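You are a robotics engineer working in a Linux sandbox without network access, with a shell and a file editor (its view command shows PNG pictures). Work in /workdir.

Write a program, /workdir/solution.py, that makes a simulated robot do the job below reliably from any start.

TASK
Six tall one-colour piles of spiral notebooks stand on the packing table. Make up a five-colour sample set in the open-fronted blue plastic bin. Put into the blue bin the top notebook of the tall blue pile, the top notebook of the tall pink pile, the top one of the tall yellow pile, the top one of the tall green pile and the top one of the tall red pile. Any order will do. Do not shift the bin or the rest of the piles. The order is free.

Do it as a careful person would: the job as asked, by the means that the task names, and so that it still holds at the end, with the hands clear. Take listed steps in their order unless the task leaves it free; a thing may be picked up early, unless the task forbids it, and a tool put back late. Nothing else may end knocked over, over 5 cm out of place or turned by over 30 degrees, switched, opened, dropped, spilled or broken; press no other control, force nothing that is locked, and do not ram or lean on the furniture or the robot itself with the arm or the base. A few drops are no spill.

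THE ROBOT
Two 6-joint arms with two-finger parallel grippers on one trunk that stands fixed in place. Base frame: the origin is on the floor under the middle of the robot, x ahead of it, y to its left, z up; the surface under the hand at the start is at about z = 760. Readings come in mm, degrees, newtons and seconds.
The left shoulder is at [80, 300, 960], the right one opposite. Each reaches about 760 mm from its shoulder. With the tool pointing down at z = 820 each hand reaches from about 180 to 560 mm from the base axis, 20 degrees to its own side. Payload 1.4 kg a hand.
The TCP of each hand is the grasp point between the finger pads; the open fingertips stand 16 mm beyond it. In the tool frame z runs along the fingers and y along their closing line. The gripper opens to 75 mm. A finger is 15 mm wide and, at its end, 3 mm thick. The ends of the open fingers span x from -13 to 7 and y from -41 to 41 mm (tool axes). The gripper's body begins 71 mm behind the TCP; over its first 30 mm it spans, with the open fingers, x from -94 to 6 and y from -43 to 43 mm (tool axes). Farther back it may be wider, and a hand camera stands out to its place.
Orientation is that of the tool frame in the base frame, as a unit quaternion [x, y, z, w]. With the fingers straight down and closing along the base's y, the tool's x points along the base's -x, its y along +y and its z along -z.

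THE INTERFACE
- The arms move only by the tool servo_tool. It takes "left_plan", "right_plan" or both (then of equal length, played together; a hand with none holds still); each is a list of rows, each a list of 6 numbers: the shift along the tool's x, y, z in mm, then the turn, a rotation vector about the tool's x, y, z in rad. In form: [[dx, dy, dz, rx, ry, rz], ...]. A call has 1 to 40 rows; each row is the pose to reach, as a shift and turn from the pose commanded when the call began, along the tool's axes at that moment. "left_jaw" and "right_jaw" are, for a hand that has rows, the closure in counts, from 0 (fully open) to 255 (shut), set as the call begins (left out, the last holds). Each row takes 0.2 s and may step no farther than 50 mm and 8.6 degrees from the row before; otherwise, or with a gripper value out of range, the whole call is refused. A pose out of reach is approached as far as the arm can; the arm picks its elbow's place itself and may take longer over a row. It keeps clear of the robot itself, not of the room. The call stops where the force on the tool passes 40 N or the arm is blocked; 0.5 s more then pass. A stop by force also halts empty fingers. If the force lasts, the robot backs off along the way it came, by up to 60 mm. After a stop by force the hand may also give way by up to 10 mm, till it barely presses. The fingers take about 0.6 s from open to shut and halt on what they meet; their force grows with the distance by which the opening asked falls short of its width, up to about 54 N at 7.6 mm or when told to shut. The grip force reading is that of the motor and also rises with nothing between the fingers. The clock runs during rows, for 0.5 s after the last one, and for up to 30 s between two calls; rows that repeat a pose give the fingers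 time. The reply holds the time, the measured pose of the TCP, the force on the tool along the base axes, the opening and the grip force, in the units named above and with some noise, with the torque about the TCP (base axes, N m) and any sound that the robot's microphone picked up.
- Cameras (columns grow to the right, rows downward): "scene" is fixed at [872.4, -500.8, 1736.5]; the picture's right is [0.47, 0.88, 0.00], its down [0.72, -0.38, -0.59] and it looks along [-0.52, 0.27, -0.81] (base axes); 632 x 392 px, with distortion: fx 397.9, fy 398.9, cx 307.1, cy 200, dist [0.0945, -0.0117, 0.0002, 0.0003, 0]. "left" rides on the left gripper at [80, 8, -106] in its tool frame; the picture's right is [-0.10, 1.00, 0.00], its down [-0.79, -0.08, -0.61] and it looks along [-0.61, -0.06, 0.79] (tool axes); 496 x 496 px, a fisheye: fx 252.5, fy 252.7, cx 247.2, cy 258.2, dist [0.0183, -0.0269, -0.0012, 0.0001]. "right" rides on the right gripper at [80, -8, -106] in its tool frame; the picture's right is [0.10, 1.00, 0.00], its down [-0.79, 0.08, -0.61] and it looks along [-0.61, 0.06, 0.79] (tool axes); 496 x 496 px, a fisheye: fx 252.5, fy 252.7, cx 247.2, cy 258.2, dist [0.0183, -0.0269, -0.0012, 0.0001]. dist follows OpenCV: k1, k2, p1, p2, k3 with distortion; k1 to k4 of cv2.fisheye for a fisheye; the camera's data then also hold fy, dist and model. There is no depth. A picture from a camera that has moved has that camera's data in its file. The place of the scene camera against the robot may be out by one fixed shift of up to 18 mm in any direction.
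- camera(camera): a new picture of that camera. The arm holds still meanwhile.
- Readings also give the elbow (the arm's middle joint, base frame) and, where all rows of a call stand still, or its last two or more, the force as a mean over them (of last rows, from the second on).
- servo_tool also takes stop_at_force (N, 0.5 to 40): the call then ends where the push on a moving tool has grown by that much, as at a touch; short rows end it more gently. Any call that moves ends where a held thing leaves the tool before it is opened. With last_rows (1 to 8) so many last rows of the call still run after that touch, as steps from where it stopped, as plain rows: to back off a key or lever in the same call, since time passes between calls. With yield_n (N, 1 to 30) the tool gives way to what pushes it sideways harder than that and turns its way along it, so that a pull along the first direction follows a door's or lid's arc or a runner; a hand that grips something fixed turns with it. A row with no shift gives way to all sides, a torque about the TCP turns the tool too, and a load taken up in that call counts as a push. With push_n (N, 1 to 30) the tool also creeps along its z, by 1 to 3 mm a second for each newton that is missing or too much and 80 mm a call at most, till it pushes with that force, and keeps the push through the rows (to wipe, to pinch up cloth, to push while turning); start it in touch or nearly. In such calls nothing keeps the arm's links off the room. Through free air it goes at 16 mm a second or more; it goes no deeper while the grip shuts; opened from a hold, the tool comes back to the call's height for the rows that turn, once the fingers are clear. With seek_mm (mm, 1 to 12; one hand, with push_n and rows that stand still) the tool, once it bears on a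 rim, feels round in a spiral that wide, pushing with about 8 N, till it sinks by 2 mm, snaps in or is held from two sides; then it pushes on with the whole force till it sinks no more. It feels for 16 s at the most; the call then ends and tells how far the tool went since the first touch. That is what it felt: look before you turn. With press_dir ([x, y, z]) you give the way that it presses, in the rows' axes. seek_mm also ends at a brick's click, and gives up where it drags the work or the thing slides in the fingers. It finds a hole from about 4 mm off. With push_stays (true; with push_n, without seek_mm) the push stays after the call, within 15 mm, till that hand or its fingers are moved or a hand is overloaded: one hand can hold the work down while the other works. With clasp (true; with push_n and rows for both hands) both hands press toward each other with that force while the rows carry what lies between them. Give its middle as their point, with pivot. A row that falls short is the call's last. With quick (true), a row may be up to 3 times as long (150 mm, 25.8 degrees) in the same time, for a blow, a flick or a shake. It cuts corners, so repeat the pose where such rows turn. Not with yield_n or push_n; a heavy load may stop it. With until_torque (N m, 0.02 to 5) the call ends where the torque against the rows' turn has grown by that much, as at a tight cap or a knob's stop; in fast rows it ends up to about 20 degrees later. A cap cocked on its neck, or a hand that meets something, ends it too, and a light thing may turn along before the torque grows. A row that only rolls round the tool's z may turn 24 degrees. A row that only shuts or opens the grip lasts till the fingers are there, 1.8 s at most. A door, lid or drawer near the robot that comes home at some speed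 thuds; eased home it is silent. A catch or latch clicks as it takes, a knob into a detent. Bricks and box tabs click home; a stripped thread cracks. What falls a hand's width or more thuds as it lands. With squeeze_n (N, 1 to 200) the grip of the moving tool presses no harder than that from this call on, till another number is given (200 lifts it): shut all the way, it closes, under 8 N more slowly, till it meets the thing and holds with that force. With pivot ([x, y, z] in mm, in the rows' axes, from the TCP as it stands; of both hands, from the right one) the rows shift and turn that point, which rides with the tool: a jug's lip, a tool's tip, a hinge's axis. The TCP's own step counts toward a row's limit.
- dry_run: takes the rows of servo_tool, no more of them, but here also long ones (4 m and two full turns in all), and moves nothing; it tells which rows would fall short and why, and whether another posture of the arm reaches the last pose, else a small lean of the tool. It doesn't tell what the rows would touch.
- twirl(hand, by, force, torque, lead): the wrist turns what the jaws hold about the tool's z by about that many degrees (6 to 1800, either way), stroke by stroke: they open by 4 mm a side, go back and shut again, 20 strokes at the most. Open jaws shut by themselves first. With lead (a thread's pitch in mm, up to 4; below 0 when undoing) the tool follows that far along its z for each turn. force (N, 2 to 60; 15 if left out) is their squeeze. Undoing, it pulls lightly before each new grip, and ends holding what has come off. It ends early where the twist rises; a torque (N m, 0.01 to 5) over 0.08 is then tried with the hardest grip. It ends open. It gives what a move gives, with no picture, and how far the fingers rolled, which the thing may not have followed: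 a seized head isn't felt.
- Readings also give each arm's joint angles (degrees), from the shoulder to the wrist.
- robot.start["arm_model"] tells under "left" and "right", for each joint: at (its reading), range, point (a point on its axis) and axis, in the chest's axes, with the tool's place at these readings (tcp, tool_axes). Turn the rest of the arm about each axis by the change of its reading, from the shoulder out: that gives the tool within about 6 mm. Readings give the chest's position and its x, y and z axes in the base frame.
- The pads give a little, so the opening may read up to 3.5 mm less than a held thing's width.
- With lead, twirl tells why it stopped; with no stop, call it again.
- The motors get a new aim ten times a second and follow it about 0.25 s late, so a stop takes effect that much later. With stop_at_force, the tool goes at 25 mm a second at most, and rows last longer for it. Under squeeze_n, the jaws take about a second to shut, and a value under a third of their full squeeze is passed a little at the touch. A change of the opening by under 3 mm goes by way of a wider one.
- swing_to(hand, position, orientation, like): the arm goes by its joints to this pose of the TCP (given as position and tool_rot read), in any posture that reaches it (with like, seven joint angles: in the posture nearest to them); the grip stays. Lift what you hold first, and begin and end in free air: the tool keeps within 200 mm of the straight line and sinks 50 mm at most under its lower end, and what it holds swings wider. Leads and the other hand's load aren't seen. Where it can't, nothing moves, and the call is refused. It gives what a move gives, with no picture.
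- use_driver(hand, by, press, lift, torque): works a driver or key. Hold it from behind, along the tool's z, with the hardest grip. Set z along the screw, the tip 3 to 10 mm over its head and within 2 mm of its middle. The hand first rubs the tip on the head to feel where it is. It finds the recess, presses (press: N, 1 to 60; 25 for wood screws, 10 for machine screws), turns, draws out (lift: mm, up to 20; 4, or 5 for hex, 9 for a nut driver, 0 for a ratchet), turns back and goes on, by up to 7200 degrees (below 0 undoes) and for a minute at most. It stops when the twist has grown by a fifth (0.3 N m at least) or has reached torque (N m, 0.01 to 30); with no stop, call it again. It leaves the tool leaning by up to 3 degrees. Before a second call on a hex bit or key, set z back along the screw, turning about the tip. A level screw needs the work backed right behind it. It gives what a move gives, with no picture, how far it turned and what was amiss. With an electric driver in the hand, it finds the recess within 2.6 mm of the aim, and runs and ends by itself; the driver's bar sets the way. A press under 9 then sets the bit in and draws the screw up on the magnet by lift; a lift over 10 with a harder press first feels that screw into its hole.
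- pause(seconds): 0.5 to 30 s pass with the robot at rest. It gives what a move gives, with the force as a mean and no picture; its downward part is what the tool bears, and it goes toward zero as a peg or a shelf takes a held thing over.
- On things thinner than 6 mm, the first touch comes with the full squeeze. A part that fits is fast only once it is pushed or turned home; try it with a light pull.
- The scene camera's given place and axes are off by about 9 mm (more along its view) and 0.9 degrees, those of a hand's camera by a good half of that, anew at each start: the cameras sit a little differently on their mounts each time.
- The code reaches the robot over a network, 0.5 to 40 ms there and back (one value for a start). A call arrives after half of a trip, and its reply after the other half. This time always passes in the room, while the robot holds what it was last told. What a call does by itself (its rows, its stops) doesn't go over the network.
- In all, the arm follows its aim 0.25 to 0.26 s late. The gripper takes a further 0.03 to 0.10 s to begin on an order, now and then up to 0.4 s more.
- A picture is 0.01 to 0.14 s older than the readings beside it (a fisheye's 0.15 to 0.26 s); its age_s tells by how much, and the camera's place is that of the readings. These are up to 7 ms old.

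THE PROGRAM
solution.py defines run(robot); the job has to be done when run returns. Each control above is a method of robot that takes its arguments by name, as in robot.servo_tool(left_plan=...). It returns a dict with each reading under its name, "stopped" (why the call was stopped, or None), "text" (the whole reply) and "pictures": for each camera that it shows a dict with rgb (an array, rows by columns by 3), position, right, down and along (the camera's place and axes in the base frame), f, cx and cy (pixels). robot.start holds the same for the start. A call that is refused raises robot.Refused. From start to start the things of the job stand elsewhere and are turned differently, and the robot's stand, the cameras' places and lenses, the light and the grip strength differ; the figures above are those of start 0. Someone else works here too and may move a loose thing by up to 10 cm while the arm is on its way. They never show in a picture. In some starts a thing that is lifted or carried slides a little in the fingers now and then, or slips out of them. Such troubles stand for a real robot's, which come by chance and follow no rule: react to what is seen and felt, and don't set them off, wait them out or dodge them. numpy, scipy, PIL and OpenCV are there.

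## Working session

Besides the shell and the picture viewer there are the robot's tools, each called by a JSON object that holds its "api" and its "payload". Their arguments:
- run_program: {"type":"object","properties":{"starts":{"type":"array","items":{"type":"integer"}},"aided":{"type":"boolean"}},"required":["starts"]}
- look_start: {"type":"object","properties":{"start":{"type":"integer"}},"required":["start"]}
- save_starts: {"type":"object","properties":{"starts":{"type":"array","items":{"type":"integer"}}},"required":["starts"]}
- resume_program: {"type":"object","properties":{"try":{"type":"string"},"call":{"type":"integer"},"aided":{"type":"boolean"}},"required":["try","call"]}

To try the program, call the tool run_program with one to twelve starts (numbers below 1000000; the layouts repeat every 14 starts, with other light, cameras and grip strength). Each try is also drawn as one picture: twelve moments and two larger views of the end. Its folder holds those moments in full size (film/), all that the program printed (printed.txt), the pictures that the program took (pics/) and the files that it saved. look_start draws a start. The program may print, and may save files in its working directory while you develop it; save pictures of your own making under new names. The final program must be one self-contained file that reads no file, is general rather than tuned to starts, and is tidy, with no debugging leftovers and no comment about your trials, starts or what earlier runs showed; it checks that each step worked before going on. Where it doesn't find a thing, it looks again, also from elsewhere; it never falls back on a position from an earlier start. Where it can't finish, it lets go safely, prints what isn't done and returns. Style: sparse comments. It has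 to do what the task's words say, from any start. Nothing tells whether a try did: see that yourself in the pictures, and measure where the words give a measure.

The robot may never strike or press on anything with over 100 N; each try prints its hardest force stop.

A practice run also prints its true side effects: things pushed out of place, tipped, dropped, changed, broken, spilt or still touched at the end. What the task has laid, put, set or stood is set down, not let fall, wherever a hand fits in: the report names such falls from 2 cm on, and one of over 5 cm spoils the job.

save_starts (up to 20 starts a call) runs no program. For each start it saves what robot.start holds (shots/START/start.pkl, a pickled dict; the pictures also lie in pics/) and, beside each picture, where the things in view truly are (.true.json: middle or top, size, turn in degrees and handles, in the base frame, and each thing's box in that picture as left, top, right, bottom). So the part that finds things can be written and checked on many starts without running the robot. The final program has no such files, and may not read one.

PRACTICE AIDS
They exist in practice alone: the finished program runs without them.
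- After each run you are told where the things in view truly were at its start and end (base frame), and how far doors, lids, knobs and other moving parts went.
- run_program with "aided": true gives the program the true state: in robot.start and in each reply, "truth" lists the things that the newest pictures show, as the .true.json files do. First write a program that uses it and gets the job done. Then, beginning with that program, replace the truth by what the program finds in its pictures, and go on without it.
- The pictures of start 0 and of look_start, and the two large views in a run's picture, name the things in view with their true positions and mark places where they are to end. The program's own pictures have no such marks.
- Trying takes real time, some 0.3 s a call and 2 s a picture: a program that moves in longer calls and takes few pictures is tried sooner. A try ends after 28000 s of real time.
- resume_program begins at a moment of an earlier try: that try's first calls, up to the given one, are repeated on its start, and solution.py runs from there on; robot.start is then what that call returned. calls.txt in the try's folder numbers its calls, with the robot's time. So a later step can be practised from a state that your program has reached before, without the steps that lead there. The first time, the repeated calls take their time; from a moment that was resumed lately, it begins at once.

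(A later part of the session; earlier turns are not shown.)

```bash
cd /workdir/dev; cat see.py
```

```text
def sample(image, uv):
    flat = uv.reshape(-1, uv.shape[-2], 2).astype(np.float32)
    return cv2.remap(image, flat, None, cv2.INTER_LINEAR).reshape(uv.shape[:-1] + image.shape[2:])


def blur(image, sigma):
    return cv2.GaussianBlur(image.astype(np.float32), (0, 0), sigma)


def masked_blur(image, mask, sigma):
    return blur(image * mask, sigma) / np.maximum(blur(mask, sigma), 1e-3)


def sharpened(image):
    return image.astype(np.float32) - blur(image, 4)


def gradients(image):
    return cv2.Sobel(image, -1, 1, 0) / 8, cv2.Sobel(image, -1, 0, 1) / 8


def off_hue(rgb, hue):
    """The degrees by which colours miss this hue, and their strength."""
    r, g, b = np.moveaxis(rgb, -1, 0)
    u, v = r - (g + b) / 2, 0.866 * (g - b)
    return np.abs((np.degrees(np.arctan2(v, u)) - hue + 180) % 360 - 180), np.hypot(u, v)


def tint(view, hue, core, rim):
    """How strongly each pixel shows this hue: fully within `core` degrees, not at all past `rim`."""
    rgb = blur(view.rgb, 0.5)
    off, strength = off_hue(rgb, hue)
    if view.burnt_tint:
        burnt = np.clip((np.median(rgb, -1) - 238) / 12, 0, 1) * np.minimum(strength / 15, 1)
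        strength = np.maximum(strength, view.burnt_tint * burnt)
    return (strength * np.clip((rim - off) / (rim - core), 0, 1)).astype(np.float32)


def along_lines(lines, spacing):
    points, directions = [], []
    for a, b in np.array(lines, float):
        n = max(2, int(np.linalg.norm(b - a) / spacing))
        points.append(a + (b - a) * ((np.arange(n) + 0.5) / n)[:, None])
        directions.append(np.tile(unit(b - a), (n, 1)))
    return np.vstack(points), np.vstack(directions)


def with_normals(view, T, points, directions):
    """Pixels and image normals of edge points; T takes them to camera coordinates."""
    uv = view.pixels(apply(T, points))
    t = view.pixels(apply(T, points + directions)) - uv
    return uv, t[:, ::-1] * [1, -1] / np.maximum(np.linalg.norm(t, axis=1, keepdims=True), 1e-9)


def flow(view, T, points):
    """Pixel motion of points for each mm and degree that their frame T moves."""
    base = view.pixels(apply(T, points))
    steps = np.diag([1, 1, 1] + [np.radians(1)] * 3) * 0.1
    return np.stack([(view.pixels(apply(T @ from_six(s), points)) - base) * 10 for s in steps], -1)


def moved(T, step):
    return T @ from_six(np.r_[step[:3], np.radians(step[3:])])


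def offset(A, B):
    d = six(inv(A) @ B)
    return np.r_[d[:3], np.degrees(d[3:])]


def solve_step(J, residual, weight, drift, spread):
    """One Gauss-Newton step with a prior; `drift` is how far the pose has left the prior."""
    stiff = 1 / np.square(spread)
    H = (J.T * weight) @ J + np.diag(stiff)
    return np.linalg.solve(H, (J.T * weight) @ residual - stiff * drift)


def misfit(seen, drawn, use, gain, tolerance):
    """The drawn image's slope, its error and a weight that falls for outliers, at the pixels in use."""
    slope = np.stack([g[use] for g in gradients(drawn.astype(np.float32))], 1) / gain
    error = (seen - drawn)[use] / gain
    return slope, error, 1 / (1 + (error / tolerance) ** 2)


def nearest_edge(response, uv, normals, reach):
    """Signed distance to the best edge along each normal, and its strength."""
    o = np.arange(-reach, reach + 0.01, 0.25)
    r = response(uv[:, None] + o[:, None] * normals[:, None], normals[:, None])
    j = (r * np.exp(-0.5 * (o / reach) ** 2)).argmax(1)
    return o[j], r[np.arange(len(j)), j] * (np.abs(o[j]) < reach)


class HandCamera:
    """Keeps the camera's true place on the gripper, found from the outline of the open fingers."""
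    OUTER = [(4.7, 40.3, 16), (5.3, 44.6, -11.2), (6.3, 59.9, -51)]
    PAD_NEAR = [(4.3, 37.5, 16), (5.9, 40.6, -56)]
    PAD_FAR = [(-10.1, 37.4, 10.5), (-49.4, 39.8, -34.2)]

    def __init__(self, picture, tool):
        self.given = inv(tool) @ View(picture).T
        self.mount = self.given
        self.edges = []
        lines = np.array([self.OUTER[:2], self.OUTER[1:], self.PAD_NEAR, self.PAD_FAR])
        self.points, self.directions = along_lines(np.r_[lines, lines * [1, -1, 1]], 3.0)

    def response(self, uv, n):
        each = [np.linalg.norm(sample(gx, uv) * n[..., :1] + sample(gy, uv) * n[..., 1:], axis=-1)
                for gx, gy in self.edges]
        return np.mean(np.sqrt(np.minimum(each, 1.0)), 0) ** 2

    def calibrate(self, view):
        self.edges.append(gradients(blur(np.sqrt(view.rgb + 8.0), 1.0)))
        T0 = inv(self.given)
        _, n = with_normals(view, T0, self.points, self.directions)
        grid = np.mgrid[-13.5:14:1.5, -13.5:14:1.5, -30:31:2.0].reshape(3, -1).T
        uv = view.pixels(apply(T0, self.points) + grid[:, None])
        T = shift(*grid[np.sqrt(self.response(uv, n[None])).mean(1).argmax()]) @ T0
        for reach in (4, 3, 2, 2, 2, 2):
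            uv, n = with_normals(view, T, self.points, self.directions)
            miss, strength = nearest_edge(self.response, uv, n, reach)
            weight = np.minimum(strength / 0.3, 1) ** 2 / (1 + (miss / 0.8) ** 2)
            J = np.einsum("ni,nij->nj", n, flow(view, T, self.points))
            T = moved(T, solve_step(J, miss, weight, offset(T0, T), [8, 8, 8, 0.3, 0.3, 0.3]))
        self.mount = inv(T)

    def view(self, picture, tool, opening):
        view = View(picture)
        if opening > 74 and len(self.edges) < 5:
            self.calibrate(view)
        view.T = tool @ self.mount
        y, seen = opening / 2, inv(self.mount)
        finger = np.array([(5, y - 1, 17), (5, y + 4, 17), (-10, y - 1, 12), (-65, y, -55), (7, y + 28, -58),
                           (7, y, -64), (-20, y + 28, -101)])
        body = np.array([(7, s * 62, z) for s in (-1, 1) for z in (-62, -85, -125)] + [(7, 0, -62), (0, 0, -150)])
        pinched = np.array([(30, 6, 0), (30, -6, 0), (-70, 6, 0), (-70, -6, 0), (70, 9, 135), (70, -9, 135)])
        hidden = np.zeros(view.rgb.shape[:2], np.uint8)
        for part in [finger, finger * [1, -1, 1], body] + [pinched] * (opening < 2 * THICK):
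            cv2.fillConvexPoly(hidden, cv2.convexHull(view.pixels(apply(seen, part)).astype(np.int32)), 1)
        rows, columns = np.indices(hidden.shape)
        hidden[np.hypot(columns - view.c[0], rows - view.c[1]) > 1.07 * view.f[0]] = 1
        view.free = 1.0 - cv2.dilate(hidden, np.ones((5, 5), np.uint8)).astype(np.float32)
        return view


# A notebook's frame: x from the label end to the far end, y away from the spiral, origin on the cover.
BOOK_LOW, BOOK_HIGH = np.array([-62.5, -35.0, -8.0]), np.array([62.5, 41.0, 0.0])
LENGTH, THICK = 125.0, 8.0
HUES = {"blue": (196, 16, 26), "pink": (325, 17, 26), "yellow": (53, 9, 20), "green": (134, 18, 45),
        "red": (5, 14, 22)}
DARK_HUES = {"blue": 209, "pink": 334, "yellow": 50, "green": 140, "red": 0, "purple": 290}


def cover_colour(view, book):
    """Names a cover's colour by its darkest spots, whose hue glare does not shift."""
    uv = view.project(apply(book, np.mgrid[-59:60:2.0, -24:38:2.0, 0:1].reshape(3, -1).T))[None]
    spots = sample(view.rgb, uv)[sample(view.free, uv) > 0.5].astype(float)
    dark = np.median(spots[np.argsort(spots.sum(1))[:len(spots) // 10]], 0)
    return min(DARK_HUES, key=lambda colour: off_hue(dark, DARK_HUES[colour])[0])


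def cover_print():
    """A cover at 4 px a mm in three layers: the card, the teeth at its ends and the label. Rows run along y."""
    card, teeth, label = np.ones((304, 500), np.float32), *np.zeros((2, 304, 500), np.float32)

    def px(x, y):
        return int(round(4 * (x + 62.5))), int(round(4 * (y + 35)))

    for y, end in product(np.arange(-35, 40, 7.6), (-1, 1)):
        cv2.fillConvexPoly(teeth, np.array([px(62.5 * end, y), px(54.5 * end, y + 3.8), px(62.5 * end, y + 7.6)]), 1)
    for x in np.arange(-56.5, 58, 6.27):
        cv2.circle(card, px(x, -30.7), 5, 0.05, -1)
        cv2.line(card, px(x, -30.7), px(x + 1, -35), 0.15, 4)
    cv2.rectangle(label, px(-26, -18), px(0, 31), 1, 3)
    cv2.rectangle(label, px(-21.8, -11), px(-13.2, 23.5), 0.5, -1)
    cv2.rectangle(label, px(-7.6, -13), px(-4.6, 25.5), 0.3, -1)
    return blur(np.dstack([card, teeth * card, label]), 1.5)


COVER = cover_print()


def usual_mix(colour):
    """How much of its hue each layer of a cover adds in ordinary light."""
    return np.array([1, -0.2, -0.2 if colour == "yellow" else -0.8], np.float32)


def ink_mix(colour):
    """How much brighter than the card each layer is; unlike the hue, this keeps its sign in glare."""
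    return np.array([0, -1.0, -0.8] if colour == "yellow" else [0, -0.5, 1.0], np.float32)


def fit_notebook(view, colour, guess, spread, scales=(2.0, 1.6, 1.2, 0.8)):
    """Aligns a drawn notebook's outline and print with the picture; gives its pose and the agreement (0 to 1)."""
    camera, (hue, core, rim) = inv(view.T), HUES[colour]
    corners = np.array([(x, y, 0) for x in (-62.5, 0, 62.5) for y in (-35, 41)])
    uv = view.project(apply(guess, corners))
    zoom = min(1.0, np.ptp(uv, axis=0).max() / 110)
    low = np.maximum(uv.min(0) - 26 * zoom, 0).astype(int)
    high = np.minimum(uv.max(0) + 26 * zoom, view.rgb.shape[1::-1]).astype(int)
    if (high - low).min() < 16 or np.ptp(uv, axis=0).max() > 330:
        return guess, 0.0
    window = np.s_[low[1]:high[1], low[0]:high[0]]
    seen, free = tint(view, hue, core + 7, rim + 7)[window], view.free[window]
    bright = np.log(view.rgb[window].mean(-1) + 20)
    fine = np.stack(np.meshgrid(*[np.arange(a, b, 0.5) - 0.25 for a, b in zip(low, high)]), -1)
    rays = view.rays(fine).reshape(fine.shape[:2] + (3,)).astype(np.float32)

    def halve(image):
        return cv2.resize(image.astype(np.float32), seen.shape[::-1], interpolation=cv2.INTER_AREA)

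    def draw(T):
        eye = inv(camera @ T).astype(np.float32)
        d = rays @ eye[:3, :3].T + 1e-9
        a, b = (BOOK_LOW - eye[:3, 3]).astype(np.float32) / d, (BOOK_HIGH - eye[:3, 3]).astype(np.float32) / d
        enter, leave = np.minimum(a, b).max(-1), np.maximum(a, b).min(-1)
        hit = (enter < leave) & (enter > 0)
        spot = np.clip(eye[:3, 3] + d * np.where(hit, enter, np.abs(b[..., 2]))[..., None], BOOK_LOW, BOOK_HIGH)
        cover = hit & (spot[..., 2] > -0.01)
        layers = halve(cover[..., None] * sample(COVER, np.clip(4 * (spot - BOOK_LOW)[..., :2] - 0.5, 0, [499, 303])))
        return layers @ usual_mix(colour), layers, halve(hit), halve(spot)

    def centred(T):
        shade, layers, solid, spot = draw(T)
        pad, match = int(24 * zoom), 0
        whole = cv2.dilate((solid > 0.5).astype(np.uint8), np.ones((3, 3), np.uint8)) * free
        label = (layers[..., 0] > 0.95) * (np.abs(spot[..., :2] - [-13, 6]) < [19, 29]).all(-1) * free
        for image, drawn, mask, share in ((seen, shade, whole, 1.0),
                                          (sharpened(bright), sharpened(layers @ ink_mix(colour)), label, 0.5)):
            wide = np.pad(blur(image, 1.2), pad, mode="edge")
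            alike = cv2.matchTemplate(wide, blur(drawn, 1.2), cv2.TM_CCOEFF_NORMED, mask=mask)
            match = match + share * np.where(np.abs(alike) <= 1, alike, 0)
        row, column = np.unravel_index(match.argmax(), match.shape)
        J = flow(view, camera @ T, corners)[..., :3].mean(0)
        return T @ shift(*np.linalg.pinv(J) @ [column - pad, row - pad])

    T = centred(guess) if scales[0] > 1.5 else guess
    past_spiral = (inv(guess) @ view.T)[1, 3] < -35
    for scale in scales:
        sigma = max(0.7, scale * zoom)
        target = blur(seen, np.sqrt(sigma ** 2 - 0.4))
        for _ in range(4):
            shade, layers, solid, spot = draw(T)
            distance = cv2.distanceTransform((solid < 0.5).astype(np.uint8), cv2.DIST_L2, 3)
            use = (distance < 1 + sigma) & (free > 0.5)
            inner = blur((layers[..., 0] > 0.95) * (spot[..., 1] > -26) * free, 1.2) > 0.9
            if inner.sum() < 100:
                return T, 0.0
            outside = (distance > 1.5 * sigma) * free
            behind = np.minimum(masked_blur(seen, outside, 2 * sigma), np.median(seen[shade > 0.5])) * (1 - solid)
            u, v = spot[..., 0] / 60, spot[..., 1] / 40
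            wired = past_spiral * layers[..., 0] * np.clip((-29.5 - spot[..., 1]) / 1.5, 0, 1)
            light = [shade, solid, layers[..., 1], layers[..., 2], shade * u, shade * v]
            if scale < 1.5:
                light += [shade * u * u, shade * u * v, shade * v * v, wired, wired * u]
            light = [blur(k, sigma) for k in light]
            A, rest = np.stack([k[use] for k in light], 1), (target - blur(behind, sigma))[use]
            damping = np.diag(np.r_[1e-3, len(A) * np.array([0.02, 0.004, 0.001]), np.ones(len(light) - 4)])
            gain = np.linalg.solve(A.T @ A + damping, A.T @ rest)
            if gain[0] < 12:
                return T, 0.0
            model = sum(g * k for g, k in zip(gain, light)) + blur(behind, sigma)
            ink, drawn = (masked_blur(k, inner, sigma) - masked_blur(k, inner, 3 * sigma)
                          for k in (bright, blur(layers @ ink_mix(colour), 0.6)))
            contrast = ink[inner].std() / max(drawn[inner].std(), 1e-6) + 1e-9
            tolerance, emphasis = (0.35, 1.5) if scale > 1.5 else (0.15, 2.2)
            misfits = [misfit(target, model, use, gain[0], tolerance),
                       misfit(ink, contrast * drawn, inner, contrast / emphasis, 0.25 * emphasis)]
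            slope, error, weight = map(np.concatenate, zip(*misfits))
            J = -np.einsum("ni,nij->nj", slope, flow(view, camera @ T, np.r_[spot[use], spot[inner]]))
            T = moved(T, 1.3 * solve_step(J, error, weight / (0.3 * sigma) ** 2, offset(guess, T), spread))
    detail = [(k - blur(k, 4 * sigma))[use] for k in (target, model)]
    outline, printed = np.nan_to_num([np.corrcoef(*detail)[0, 1], np.corrcoef(ink[inner], drawn[inner])[0, 1]])
    return T, float((outline + printed) / 2 * min(1.0, 1.3 * (solid * free).sum() / solid.sum()))


def notebook_places(view, colour, centre, radius, heights, headings, count):
    """The likeliest level poses of a cover, from the picture laid flat at each height."""
    step, size = 2.5, int(2 * (radius + 85) / 2.5)
    art = blur(np.pad(cv2.resize(COVER @ usual_mix(colour), (50, 30), interpolation=cv2.INTER_AREA), 3), 0.8)
    seen = tint(view, *HUES[colour]) * view.free
    grid = (np.indices((size, size))[::-1].transpose(1, 2, 0) - (size - 1) / 2) * step
    found = []
    for heading, z in product(headings, heights):
        T = pose(turn(UP, heading), [centre[0], centre[1], z])
        flat = blur(sample(seen, view.project(apply(T, np.dstack([grid, 0 * grid[..., 0]])))), 0.8)
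        match = cv2.matchTemplate(flat, art, cv2.TM_CCOEFF_NORMED)
        match *= np.clip(cv2.matchTemplate(flat, art, cv2.TM_CCORR) / art.sum() / 70, 0, 1)
        peaks = (match == cv2.dilate(match, np.ones((9, 9), np.uint8))) & (match > 0.3)
        for row, column in np.argwhere(peaks):
            x, y = grid[row, column] + (np.array(art.shape[::-1]) - 1) / 2 * step
            found.append((match[row, column], T @ shift(x, y - 3, 0)))
    best = []
    for score, T in sorted(found, key=lambda f: -f[0]):
        if all(gap(T, other)[0] > 14 or gap(T, other)[1] > 25 for _, other in best):
            best.append((score, T))
            if len(best) == count:
                break
    return best


def end_of_strip(image, corner, inward, stations):
    """The change in colour across the end of a strip, and how rough the strip is short of it."""
    line = corner[:, None] + inward[:, None] * np.array(stations)[:, None]
    beside = 1.5 * inward[:, None, ::-1] * [1, -1]
    change = np.linalg.norm(np.diff(sample(image, np.stack([line - beside, line + beside])), axis=2), axis=-1)
    return change[..., 0].min(0), change[..., 1:].mean((0, 2))


def edge_on_scores(view, books):
    """How well each pose explains a held notebook, which shows as a long even strip and a stub by the fingers."""
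    image = np.log(blur(view.rgb, 0.8) + 12)
    spiral_shows = apply(inv(books[0]), view.T[:3, 3])[1] < 0
    near, far, half = (-38.0, 41.0, 5.0) if spiral_shows else (41.0, -35.0, 4.0)
    droops = np.arange(-21, 21.1, 1.5)
    strips = np.array([[[(-52, near, 0.1 * droop + z), (62.5, near, droop + z)] for z in (-4 - half, -4 + half)]
                       for droop in droops])
    stubs = np.array([[(x, far, z), (x, far + 10 * np.sign(near), z)]
                      for x in np.arange(-66.5, -48) for z in (-6, -4, -2)])

    def contrast(uv, step):
        return np.linalg.norm(sample(image, uv + step) - sample(image, uv - step), axis=-1)

    def strip_score(book):
        start, tip = np.moveaxis(view.project(apply(book, strips)), 2, 0)
        run, across = (tip - start).mean(1), 1.8 * unit(tip[:, 1] - tip[:, 0])[:, None, None]
        rims = start[:, :, None] + (tip - start)[:, :, None] * np.linspace(0, 1, 50)[:, None]
        shade = sample(image, rims.mean(1))
        shade -= np.median(shade[:, :16], 1, keepdims=True)
        even = np.exp(-shade.var(-1) / 0.12 ** 2 - (shade.mean(-1) / 0.7) ** 2)
        shown = (even * np.minimum(contrast(rims, across) / 0.25, 1).mean(1)).mean(-1)
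        last = tip[:, :, None] - unit(run)[:, None, None] * np.arange(2, 15, 2)[:, None]
        flanks = np.log(np.minimum(contrast(last, across).mean(-1), 0.6) + 0.05).mean(-1)
        step, rough = end_of_strip(image, tip.mean(1), -unit(run), (-3, 2, 6, 10, 14))
        ending = 1.4 * np.log(np.minimum(step, 0.6) + 0.05) - np.log(rough + 0.1) + 1.1 * flanks
        return (np.linalg.norm(run, axis=1) * (shown - 0.72) / 13 + ending - np.log1p((droops / 5) ** 2)).max()

    def stub_score(book):
        corner, inner = np.moveaxis(view.project(apply(book, stubs)), 1, 0)
        step, rough = end_of_strip(image, corner, unit(inner - corner), (-2, 2, 6, 10, 14))
        return (np.log((np.minimum(step, 0.5) + 0.03) / (rough + 0.12)) - ((stubs[:, 0, 0] + 58) / 9) ** 2).max()

    return np.array([strip_score(book) + stub_score(book) for book in books])


# The bin's frame: x from the open front to the back wall, origin under the middle of its floor.
BIN_LONG, BIN_WIDE, BIN_TALL, BIN_LIP, BIN_FLOOR = 116.5, 73.5, 125.0, 65.0, 4.0
BIN_HUE, BENCH = (224, 9, 17), 760.0


def bin_walls():
    a, b, h = BIN_LONG, BIN_WIDE, BIN_TALL
    walls = [[(-a, s * b, 0), (a, s * b, 0), (a, s * b, h), (-a, s * b, h)] for s in (-1, 1)]
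    walls += [[(x, -b, 0), (x, b, 0), (x, b, z), (x, -b, z)] for x, z in ((a, h), (-a, BIN_LIP))]
    return np.array(walls + [[(-a, -b, 0), (a, -b, 0), (a, b, 0), (-a, b, 0)]], float)


def bin_outline(view, T):
    walls = bin_walls()
    t = np.linspace(0, 1, 8, endpoint=False)[:, None]
    rims = walls[:, :, None] + (np.roll(walls, -1, 1) - walls)[:, :, None] * t
    mask = np.zeros(view.rgb.shape[:2], np.uint8)
    for rim in view.project(apply(T, rims.reshape(len(walls), -1, 3))):
        cv2.fillPoly(mask, [np.round(np.clip(rim, -2000, 2000) * 8).astype(np.int32)], 1, shift=3)
    return mask.astype(np.float32)


def bin_colours(view):
    """How much each pixel looks like the bin's plastic, and how much like a coloured cover."""
    bright = blur(view.rgb, 0.5).max(-1) + 25
    blue = np.clip((tint(view, *BIN_HUE) / bright - 0.07) / 0.18, 0, 1)
    disc = cv2.getStructuringElement(cv2.MORPH_ELLIPSE, (11, 11) if view.fisheye else (3, 3))
    blue = cv2.morphologyEx(blue.astype(np.float32), cv2.MORPH_CLOSE, disc)
    cover = np.clip((tint(view, 0, 180, 181) / bright - 0.2) / 0.15, 0, 1) * (1 - blue)
    return blue, cover.astype(np.float32)


def bin_agreement(view, blue, cover, T):
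    """Share of the drawn bin that is blue, less the share of its surround that is blue too."""
    mask = bin_outline(view, T)
    width = 2 * int(np.sqrt(mask.sum()) / 14) + 3
    ring = (cv2.dilate(mask, np.ones((width, width), np.uint8)) - mask) * view.free
    mask *= view.free * (1 - 0.8 * cover)
    if mask.sum() < 400:
        return 0.0
    return float((blue * mask).sum() / mask.sum() - (blue * ring).sum() / max(ring.sum(), 1))


def fit_bin(view, blue, guess, spread, reaches):
    """Draws the bin's outline onto the blue in the picture; gives its pose and the share of outline met."""
    walls = bin_walls()[:4]
    points, directions = along_lines([(w[i - 1], w[i]) for w in walls for i in range(4)], 5.0)
    points[:, 2] -= BIN_TALL / 2
    gx, gy = gradients(blur(blue, 1.0))
    clear = cv2.erode(view.free, np.ones((5, 5), np.uint8), borderValue=0)
    up, camera = shift(0, 0, BIN_TALL / 2), inv(view.T)
    T, met = guess @ up, 0.0

    def response(uv, n):
        return -(sample(gx, uv) * n[..., 0] + sample(gy, uv) * n[..., 1]) * sample(clear, uv)

    for reach in reaches:
        mask = bin_outline(view, T @ inv(up))
        uv, n = with_normals(view, camera @ T, points, directions)
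        outward = sample(mask, uv - 2.5 * n) - sample(mask, uv + 2.5 * n)
        use = (np.abs(outward) > 0.8) & (sample(clear, uv) > 0.99)
        if use.sum() < 20:
            return guess, 0.0
        n = n[use] * np.sign(outward[use])[:, None]
        miss, strength = nearest_edge(response, uv[use], n, reach)
        weight = np.clip(strength / 0.15, 0, 1) / (1 + (miss / max(1.0, reach / 2.5)) ** 2) / max(2.0, reach / 2) ** 2
        J = np.einsum("ni,nij->nj", n, flow(view, camera @ T, points[use]))
        T = moved(T, solve_step(J, miss, weight, offset(guess @ up, T), spread))
        met = np.mean((strength > 0.06) & (np.abs(miss) < 2))
    return T @ inv(up), float(met)


def best_bin(view, guesses, spread, rough=(24, 18, 12, 8, 5, 4, 3, 3)):
    """Fits the bin from each guess; gives the best pose and its score (0 to 1)."""
    blue, cover = bin_colours(view)
    best = None, 0.0
    for guess in guesses:
        T, _ = fit_bin(view, blue, guess, spread, rough)
        T, met = fit_bin(view, blue, T, spread, (8, 5, 4, 3, 3))
        score = np.sqrt(met) * bin_agreement(view, blue, cover, T)
        if score > best[1]:
            best = T, score
    return best


def blue_spots(view):
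    """Where on the bench the largest blue patches of a picture would stand."""
    blue = (bin_colours(view)[0] * view.free > 0.5).astype(np.uint8)
    solid = cv2.dilate(cv2.morphologyEx(blue, cv2.MORPH_OPEN, np.ones((3, 3), np.uint8)), np.ones((7, 7), np.uint8))
    _, _, stats, middles = cv2.connectedComponentsWithStats(solid)
    largest = [i for i in 1 + np.argsort(-stats[1:, cv2.CC_STAT_AREA])[:3] if stats[i, cv2.CC_STAT_AREA] > 800]
    return [view.on_level(middles[i], BENCH + BIN_TALL / 2)[0] * [1, 1, 0] + BENCH * UP for i in largest]


def area_in_bin(view, colour, bin_):
    """Square centimetres of this cover colour that show within the bin."""
    grid = np.mgrid[-110:111:4.0, -68:69:4.0, 25:26].reshape(3, -1).T
    uv = view.project(apply(bin_, grid))[None]
    strength = tint(view, *HUES[colour]) / (blur(view.rgb, 0.5).max(-1) + 25)
    return 0.16 * float((sample(strength * view.free, uv) > 0.33).sum())
```

```bash
cd /workdir/dev; cat plan.py arm.py
```

```text
PINCH_DEPTH, FINGER_TRAVEL, LAYER = 15.5, 33.5, 10.0
NEAR_EDGE, FAR_END = np.array([-62.5, 0.0, -THICK]), np.array([62.5, 0.0, -THICK / 2])
BOOK_BALLS = np.array([(x, y, -4, 5) for x in (-58, -20, 20, 58) for y in (-37, 0, 37)], float)
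CHEST = (np.eye(4), np.array([-150.0, -420, 0]), np.array([175.0, 420, 885]))
TABLES = (np.eye(4), np.array([0.0, -1500, 0]), np.array([1500.0, 1500, 825]))

# side: 1 with the camera away from the spiral; pitch: fingers against the cover; skew: fingers within its plane.
Grasp = namedtuple("Grasp", "side pitch skew")
# way: 1 with the foot toward the back wall; swerve: off the bin's axis; face: 1 with the cover up; slant: on a corner.
Lean = namedtuple("Lean", "way swerve pitch face slant")
Pick = namedtuple("Pick", "above before edge under shut lifted away")
Place = namedtuple("Place", "hover low down deepest loose lay out lying")


def hand_balls(opening):
    y = opening / 2
    finger = [(4, y + 2, 13, 3), (-10, y + 2, 13, 3), (1, y + 4, -5, 5), (-25, y + 4, -5, 5), (-1, y + 8, -25, 8),
              (-44, y + 8, -25, 8), (-1, y + 13, -42, 8), (-66, y + 13, -42, 8)]
    finger = np.array(finger + [(x, y + 21, z, 6) for x in (-88, -44, 1) for z in (-56, -68)])
    body = [(x, v, z, 8) for x in (-86, -44, -2) for v in (-37, 37) for z in (-79, -97)]
    behind = [(-44, 0, -115, 37), (-44, 0, -166, 42), (80, 0, -106, 26), (48, 0, -122, 15), (15, 0, -135, 15)]
    return np.vstack([finger, finger * [1, -1, 1, 1], body, behind])


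OPEN_HAND, SHUT_HAND = hand_balls(75), hand_balls(THICK)


def carried(T, balls):
    return np.column_stack([apply(T, balls[:, :3]), balls[:, 3]])


def loaded_hand(grip):
    return np.vstack([SHUT_HAND, carried(inv(grip), BOOK_BALLS)])


def clearance(balls, boxes):
    """The least distance in mm from any ball (x, y, z, radius) to any box."""
    least = np.inf
    for frame, low, high in boxes:
        p = apply(inv(frame), balls[:, :3])
        d = np.maximum(low - p, p - high)
        least = min(least, (np.linalg.norm(np.maximum(d, 0), axis=1) + np.minimum(d.max(1), 0) - balls[:, 3]).min())
    return least


def room(kin, tools, balls, boxes):
    """The clearance of the hand and wrist over these tool poses."""
    every = []
    for T in tools:
        _, elbow, pitch, wrist, across, _ = kin.frames(kin.inverse(T))
        joints = [pitch, 0.75 * pitch + 0.25 * elbow, wrist - 35 * across, wrist - 70 * across]
        every += [carried(T, balls), np.column_stack([joints, [42, 38, 38, 38]])]
    return clearance(np.vstack(every), boxes)


def bin_block(bin_, spare):
    return bin_, np.array([-118 - spare, -75 - spare, -50]), np.array([118 + spare, 75 + spare, BIN_TALL])


def bin_sides(bin_):
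    spans = [((-118, 69.5, -50), (150, 130, BIN_TALL)), ((-118, -130, -50), (150, -69.5, BIN_TALL)),
             ((111, -75, -50), (170, 75, BIN_TALL)), ((99, -75, 105), (170, 75, BIN_TALL)),
             ((-135, -75, -50), (-110, 75, BIN_LIP))]
    return [(bin_, np.array(low), np.array(high)) for low, high in spans]


def pile_boxes(books):
    """Keep-out boxes for the piles and for whatever stands beyond the ends of their row."""
    books = [levelled(T) for T in books]
    if not books:
        return [(np.eye(4), np.array([0.0, -1500, 0]), np.array([1500.0, 1500, 940]))]
    boxes = [(T, np.array([-62.5, -45, -300]), np.array([100, 55, 2])) for T in books]
    order = sorted(books, key=lambda T: apply(inv(books[0]), T[:3, 3])[1])
    for T, s in ((order[0], -1), (order[-1], 1)):
        for near, beside, top in ((-55, 75, 30), (-165, 185, 30)):
            ends = sorted([s * beside, s * 600])
            boxes.append((T, np.array([near, ends[0], -300]), np.array([200, ends[1], top])))
    return boxes


def hold(grasp):
    """The tool in the frame of the notebook that it holds."""
    R = turn(UP, grasp.skew) @ np.array([grasp.side * LEFT, grasp.side * UP, AHEAD]).T
    lead = max(R[0] @ corner for corner in ((6, 0, 16), (-10, 0, 16)))
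    at_edge = np.array([-62.5, 4 + 20 * grasp.side, -THICK / 2])
    return pose(R, at_edge + R[:, 2] * (PINCH_DEPTH - lead) / R[0, 2])


def swivelled(grip, deg):
    """The grip after the notebook has turned between the pads."""
    return grip @ spin(LEFT, -deg, (-2.0, 0.0, 8.0))


def pick_poses(book, grasp):
    """The lower finger goes under the overhang, tips the notebook up about its far edge and pinches it."""
    tipped, grip = spin(LEFT, grasp.pitch, NEAR_EDGE), hold(grasp)
    under = shift(0, 0, -8) @ tipped @ shift(0, 0, FINGER_TRAVEL) @ grip
    raised = np.radians(grasp.pitch + 4)
    shut = shift(LENGTH * (1 - np.cos(raised)), 0, LENGTH * np.sin(raised)) @ tipped @ grip
    return Pick(*[book @ T for T in (shift(-50, 0, 85) @ under, shift(-38, 0, 0) @ under, shift(-20, 0, 0) @ under,
                                     under, shut, shift(-8, 0, 22) @ shut, shift(-60, 0, 55) @ shut)])


def pick_cost(kin, book, grasp, boxes):
    poses = pick_poses(book, grasp)
    reach = min(kin.margin(T) for T in poses)
    if reach < 3:
        return np.inf
    space = min(room(kin, [poses.above, poses.before], OPEN_HAND, boxes),
                room(kin, [poses.under], OPEN_HAND[OPEN_HAND[:, 2] < -20], boxes))
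    return np.inf if space < 0 else 0.5 * max(0, 12 - reach) + 0.4 * max(0, 15 - space)


def place_poses(kin, bin_, stack, grip, lean, boxes):
    """Stands the notebook on its far end in the bin, then lets its near end down on the lower finger.

    `stack` holds the notebooks that lie there, in the bin's frame. Gives the poses and a cost.
    """
    flip = spin(AHEAD, 0 if lean.face > 0 else 180)
    ends = [lean.way * T[0, 3] + 62.5 for T in stack]
    ahead = min([90 - 0.7 * abs(lean.swerve)] + [end - 12 for end in ends[-1:] if end > 70])
    level, lowest = (BIN_FLOOR + LAYER * sum(end + doubt > ahead for end in ends) for doubt in (10, -10))
    lying = shift(lean.way * (ahead - 62.5), 0, level) @ spin(UP, (0 if lean.way > 0 else 180) + lean.swerve)
    foot = bin_ @ lying @ shift(62.5, 0, 0)
    slanted = flip @ shift(*-FAR_END) @ shift(-0.55 * abs(lean.slant)) @ spin(UP, lean.slant) @ grip

    def leaning(pitch, height):
        return foot @ shift(0, 0, height + 4) @ spin(LEFT, pitch) @ slanted

    def centring(T, limit):
        return bin_[:3, 1] * np.clip(-apply(inv(bin_) @ T, [-44, 0, -61])[1], -limit, limit)

    aside = centring(leaning(lean.pitch, 0), 12 * max(0, 1 - abs(lean.swerve) / 15))
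    down, low = shift(*aside) @ leaning(lean.pitch, 0), shift(*aside / 2) @ leaning(lean.pitch, 35)
    deepest = shift(*bin_[:3, 2] * (lowest - level - 6)) @ down
    reach = min(kin.margin(down), kin.margin(low))
    if reach < 3:
        return None, np.inf
    hovers = [shift(*-15 * foot[:3, 0]) @ leaning(lean.pitch - flatter, BIN_TALL - level + 22)
              for flatter in (0, 8, 16, 24, 32)]
    hover = max(hovers, key=lambda T: min(kin.margin(T), 12))
    entry = [between(hover, low, share) for share in (0, 0.25, 0.5, 0.75, 1)] + [down]
    reach = min(reach, *[kin.margin(T) for T in entry[:4]])
    if reach < 3:
        return None, np.inf
    axis, _, normal = (foot @ spin(LEFT, lean.pitch))[:3, :3].T
    loose = shift(*8 * axis + centring(down, 8)) @ down
    boxes = boxes + bin_sides(bin_)
    space = min(room(kin, entry, loaded_hand(grip), boxes),
                room(kin, [loose], OPEN_HAND, boxes) - 3)
    if space < 4:
        return None, np.inf

    def near_end(pitch):
        return (foot @ spin(LEFT, pitch))[:3, 0] * -LENGTH

    lay, out, drop = [], [shift(*-38 * axis) @ loose], near_end(lean.pitch - 15)[2]
    for pitch in np.arange(lean.pitch - 20, 7, -5):
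        end = near_end(pitch)
        overlap = np.clip((end[2] - 14) / -axis[2], 8, 22)
        T = shift(*end - near_end(lean.pitch) + FINGER_TRAVEL * normal + (overlap - PINCH_DEPTH) * axis) @ down
        T = shift(*centring(T, 14)) @ T
        free = shift(*-(overlap + 14) * axis) @ T
        risen = shift(0, 0, max(10, bin_[2, 3] + BIN_TALL + 15 - free[2, 3])) @ free
        if min(kin.margin(P) for P in (T, free, risen)) < 2 or room(kin, [T, free, risen], OPEN_HAND, boxes) < 13:
            break
        lay, out, drop = lay + [T], [free, risen], end[2]
    cost = 0.5 * max(0, 12 - reach) + 0.6 * max(0, 14 - space) + 0.06 * drop + 0.1 * (level - lowest)
    lying = shift(*aside @ bin_[:3, :3]) @ lying @ shift(0, 0, 6) @ flip @ shift(0, 0, 4)
    return Place(hover, low, down, deepest, loose, lay, out + [hover], lying), cost


GRASPS = sorted(((side < 0) + 0.2 * abs(pitch - 25) + 0.15 * abs(skew) + 0.003 * skew ** 2, Grasp(side, pitch, skew))
                for side, pitch, skew in product((1, -1), (15, 20, 25, 30, 35), (0, 10, -10, 20, -20, 30, -30)))
LEANS = [(0.15 * abs(lean.swerve) + 0.06 * abs(lean.pitch - 58) + 3 * (lean.face < 0) + 0.35 * abs(lean.slant), lean)
         for lean in map(Lean._make, product((1, -1), (0, 8, -8, 16, -16, 24, -24), (42, 50, 58, 66, 74), (1, -1),
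                                             (0, 12, -12)))]


def best_place(kin, bin_, stack, grip, boxes, limit=np.inf, favoured=None):
    best = None, None, limit
    for base, lean in sorted((base - 1.5 * (lean == favoured), lean) for base, lean in LEANS):
        if base >= best[2]:
            break
        poses, cost = place_poses(kin, bin_, stack, grip, lean, boxes)
        if base + cost < best[2]:
            best = lean, poses, base + cost
    return best


def route(kin, start, goal, balls, boxes):
    """A path through joint space, arched as much as it takes to stay clear."""
    needed = min(25, room(kin, [kin.forward(start), kin.forward(goal)], balls, boxes) - 2)
    for arch in (0, 5, 10, 16, 24, 32):
        def joints(share):
            q = start + (goal - start) * share + np.sin(np.pi * share) * np.array([0, -arch, 0, 0, 0, 0])
            return np.clip(q, kin.LOW, kin.HIGH)

        path = [kin.forward(joints(share)) for share in np.linspace(0, 1, 25)]
        if room(kin, path, balls, boxes) >= needed:
            steps = np.array([gap(A, B) for A, B in zip(path, path[1:])]).max(0)
            rows = int(np.ceil(1.5 * 24 * max(steps[0] / 40, steps[1] / 7))) + 1
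            t = np.arange(1, rows + 1) / rows
            return [joints(share) for share in t * t * (3 - 2 * t)]
    return None


class Setback(Exception):
    """A step did not work out."""


class Arm:
    """Follows the commanded joints (`aim`) and the measured ones (`joints`); soft joints keep the two apart."""

    def __init__(self, robot, side):
        self.robot, self.side = robot, side
        self.motors, self.kin = Kinematics(side), Kinematics(side)
        self.read(robot.start)
        self.aim, self.sag = self.joints, np.zeros(6)
        self.camera = HandCamera(robot.start["pictures"][side], self.now)
        self.camera.view(robot.start["pictures"][side], self.now, self.opening)
        self.sightings, self.way_out = [], []
        self.pinched, self.swivel, self.way_in = None, 0, None

    @property
    def now(self):
        return self.kin.forward(self.joints)

    @property
    def load(self):
        return None if self.pinched is None else swivelled(self.pinched, self.swivel)

    @property
    def lag(self):
        return self.aim - self.joints

    @property
    def friction(self):
        """Degrees by which each joint trails its aim while it turns, on top of its sag."""
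        reach = np.linalg.norm((self.now[:3, 3] - self.kin.foot)[:2])
        return np.array([0.17, 0.2 + 0.001 * reach, 0.3, 0.25, 0.15, 0.2])

    @property
    def rest(self):
        return self.kin.forward(np.array([30 if self.side == "left" else -30, -5, 95, 60, 0, 0]))

    def lookout(self, yaw):
        return self.kin.forward(np.array([yaw if self.side == "left" else -yaw, 0, 82, 82, 0, 0]))

    def read(self, reply):
        self.joints = self.motors.inverse(reading(reply, self.side))
        self.opening = reply[self.side + "_finger_gap"]

    def play(self, path, jaw=None):
        for first in range(0, len(path), 40):
            part = np.clip(path[first:first + 40], Kinematics.LOW + 0.5, Kinematics.HIGH - 0.5)
            start, before = inv(self.motors.forward(self.aim)), self.joints
            last_step = part[-1] - np.vstack([self.aim, part])[-3:][0]
            rows = [six(start @ self.motors.forward(q)).tolist() for q in part]
            order = {self.side + "_plan": rows} | ({} if jaw is None else {self.side + "_jaw": jaw})
            try:
                reply = self.robot.servo_tool(**order)
            except self.robot.Refused as refusal:
                raise Setback(f"the {self.side} arm refused a move: {refusal}") from None
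            self.read(reply)
            self.aim = self.joints if reply["stopped"] else part[-1]
            turned = self.joints - before
            self.sag = np.where((np.abs(turned) > 0.3) & (turned * last_step > 0),
                                self.lag - self.friction * np.sign(turned),
                                np.clip(self.sag, self.lag - self.friction, self.lag + self.friction))
            if reply["stopped"]:
                raise Setback(f"the {self.side} arm {reply['stopped']}")
            if self.load is not None and jaw is None and not self.holds():
                self.pinched = None
                raise Setback("the notebook has left the fingers")

    def grip(self, jaw, rows=4):
        self.play([self.aim] * rows, jaw)

    def holds(self):
        return 5 < self.opening < 12

    def glide(self, *goals, step=20.0, lag=None, jaw=None):
        """Straight lines through the goals, with the aim ahead of each joint by as much as it will trail."""
        lag = self.lag if lag is None else lag
        q, friction, path = self.aim - lag, self.friction, []
        for start, goal in zip((self.kin.forward(q),) + goals, goals):
            far, angle = gap(start, goal)
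            rows = int(max(far / step, angle / 5)) + 1
            for row in range(1, rows + 1):
                change = self.kin.inverse(between(start, goal, row / rows)) - q
                lag = lag + (self.sag + friction * np.sign(change) - lag) * (1 - np.exp(-np.abs(change) / 0.2))
                q = q + change
                path.append(q + lag)
        self.play(path + path[-1:], jaw)

    def settle(self, goal, within, step=20.0, tries=4):
        for _ in range(tries):
            if max(gap(self.now, goal)) < within:
                return
            self.glide(goal, step=step)
            if gap(self.now, goal)[0] > 14:
                break
        if gap(self.now, goal)[0] > within + 5:
            raise Setback(f"the {self.side} arm does not get where it should")

    def travel(self, goal, boxes):
        self.withdraw()
        balls = OPEN_HAND if self.load is None else loaded_hand(self.load)
        for rise in (0, 30, 40):
            if rise:
                self.glide(shift(0, 0, rise) @ self.now)
            path = route(self.kin, self.joints, self.kin.inverse(goal), balls, boxes)
            if path is not None:
                return self.play(np.array(path + path[-1:]) + self.lag)
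        raise Setback(f"the {self.side} arm has no clear way")

    def withdraw(self):
        """Leaves a tight spot by the way laid out for that, and opens a hand that holds nothing."""
        way, self.way_out = self.way_out, []
        if not self.holds():
            self.pinched = None
        if way:
            self.glide(*way, step=15)
        if self.load is None and self.opening < 70:
            self.grip(0)

    def look(self):
        picture = self.robot.camera(camera=self.side)["pictures"][self.side]
        self.joints = self.motors.inverse(View(picture).T @ inv(self.camera.given))
        return self.camera.view(picture, self.now, self.opening)

    def swivel_in(self, view):
        """The held notebook's swivel; it counts as unchanged unless another one fits the picture clearly better."""
        angles = np.arange(-24, 45)
        change = np.abs(angles - self.swivel)
        scores = edge_on_scores(view, [self.now @ inv(swivelled(self.pinched, deg)) for deg in angles])
        best = np.argmax(scores + 2.0 * (change < 5) + 1.3 * (change > 11))
        note("grip", angles[best], angles[scores.argmax()], float(scores.max() - scores[change < 5].max()))
        return self.swivel if change[best] < 5 else angles[best]

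    def learn(self, seen, expected, spread):
        """Refits the joints' bias to things seen where they are roughly known; gives `seen` under the new bias."""
        relative = inv(self.now) @ seen
        self.sightings.append((self.joints, relative, expected, spread))

        def misses(bias):
            each = [offset(known, self.motors.forward(q + bias) @ T) / s for q, T, known, s in self.sightings]
            return np.concatenate(each + [bias / 3])

        self.kin.bias = least_squares(misses, self.kin.bias, bounds=(-8, 8), loss="soft_l1").x
        return self.now @ relative
```

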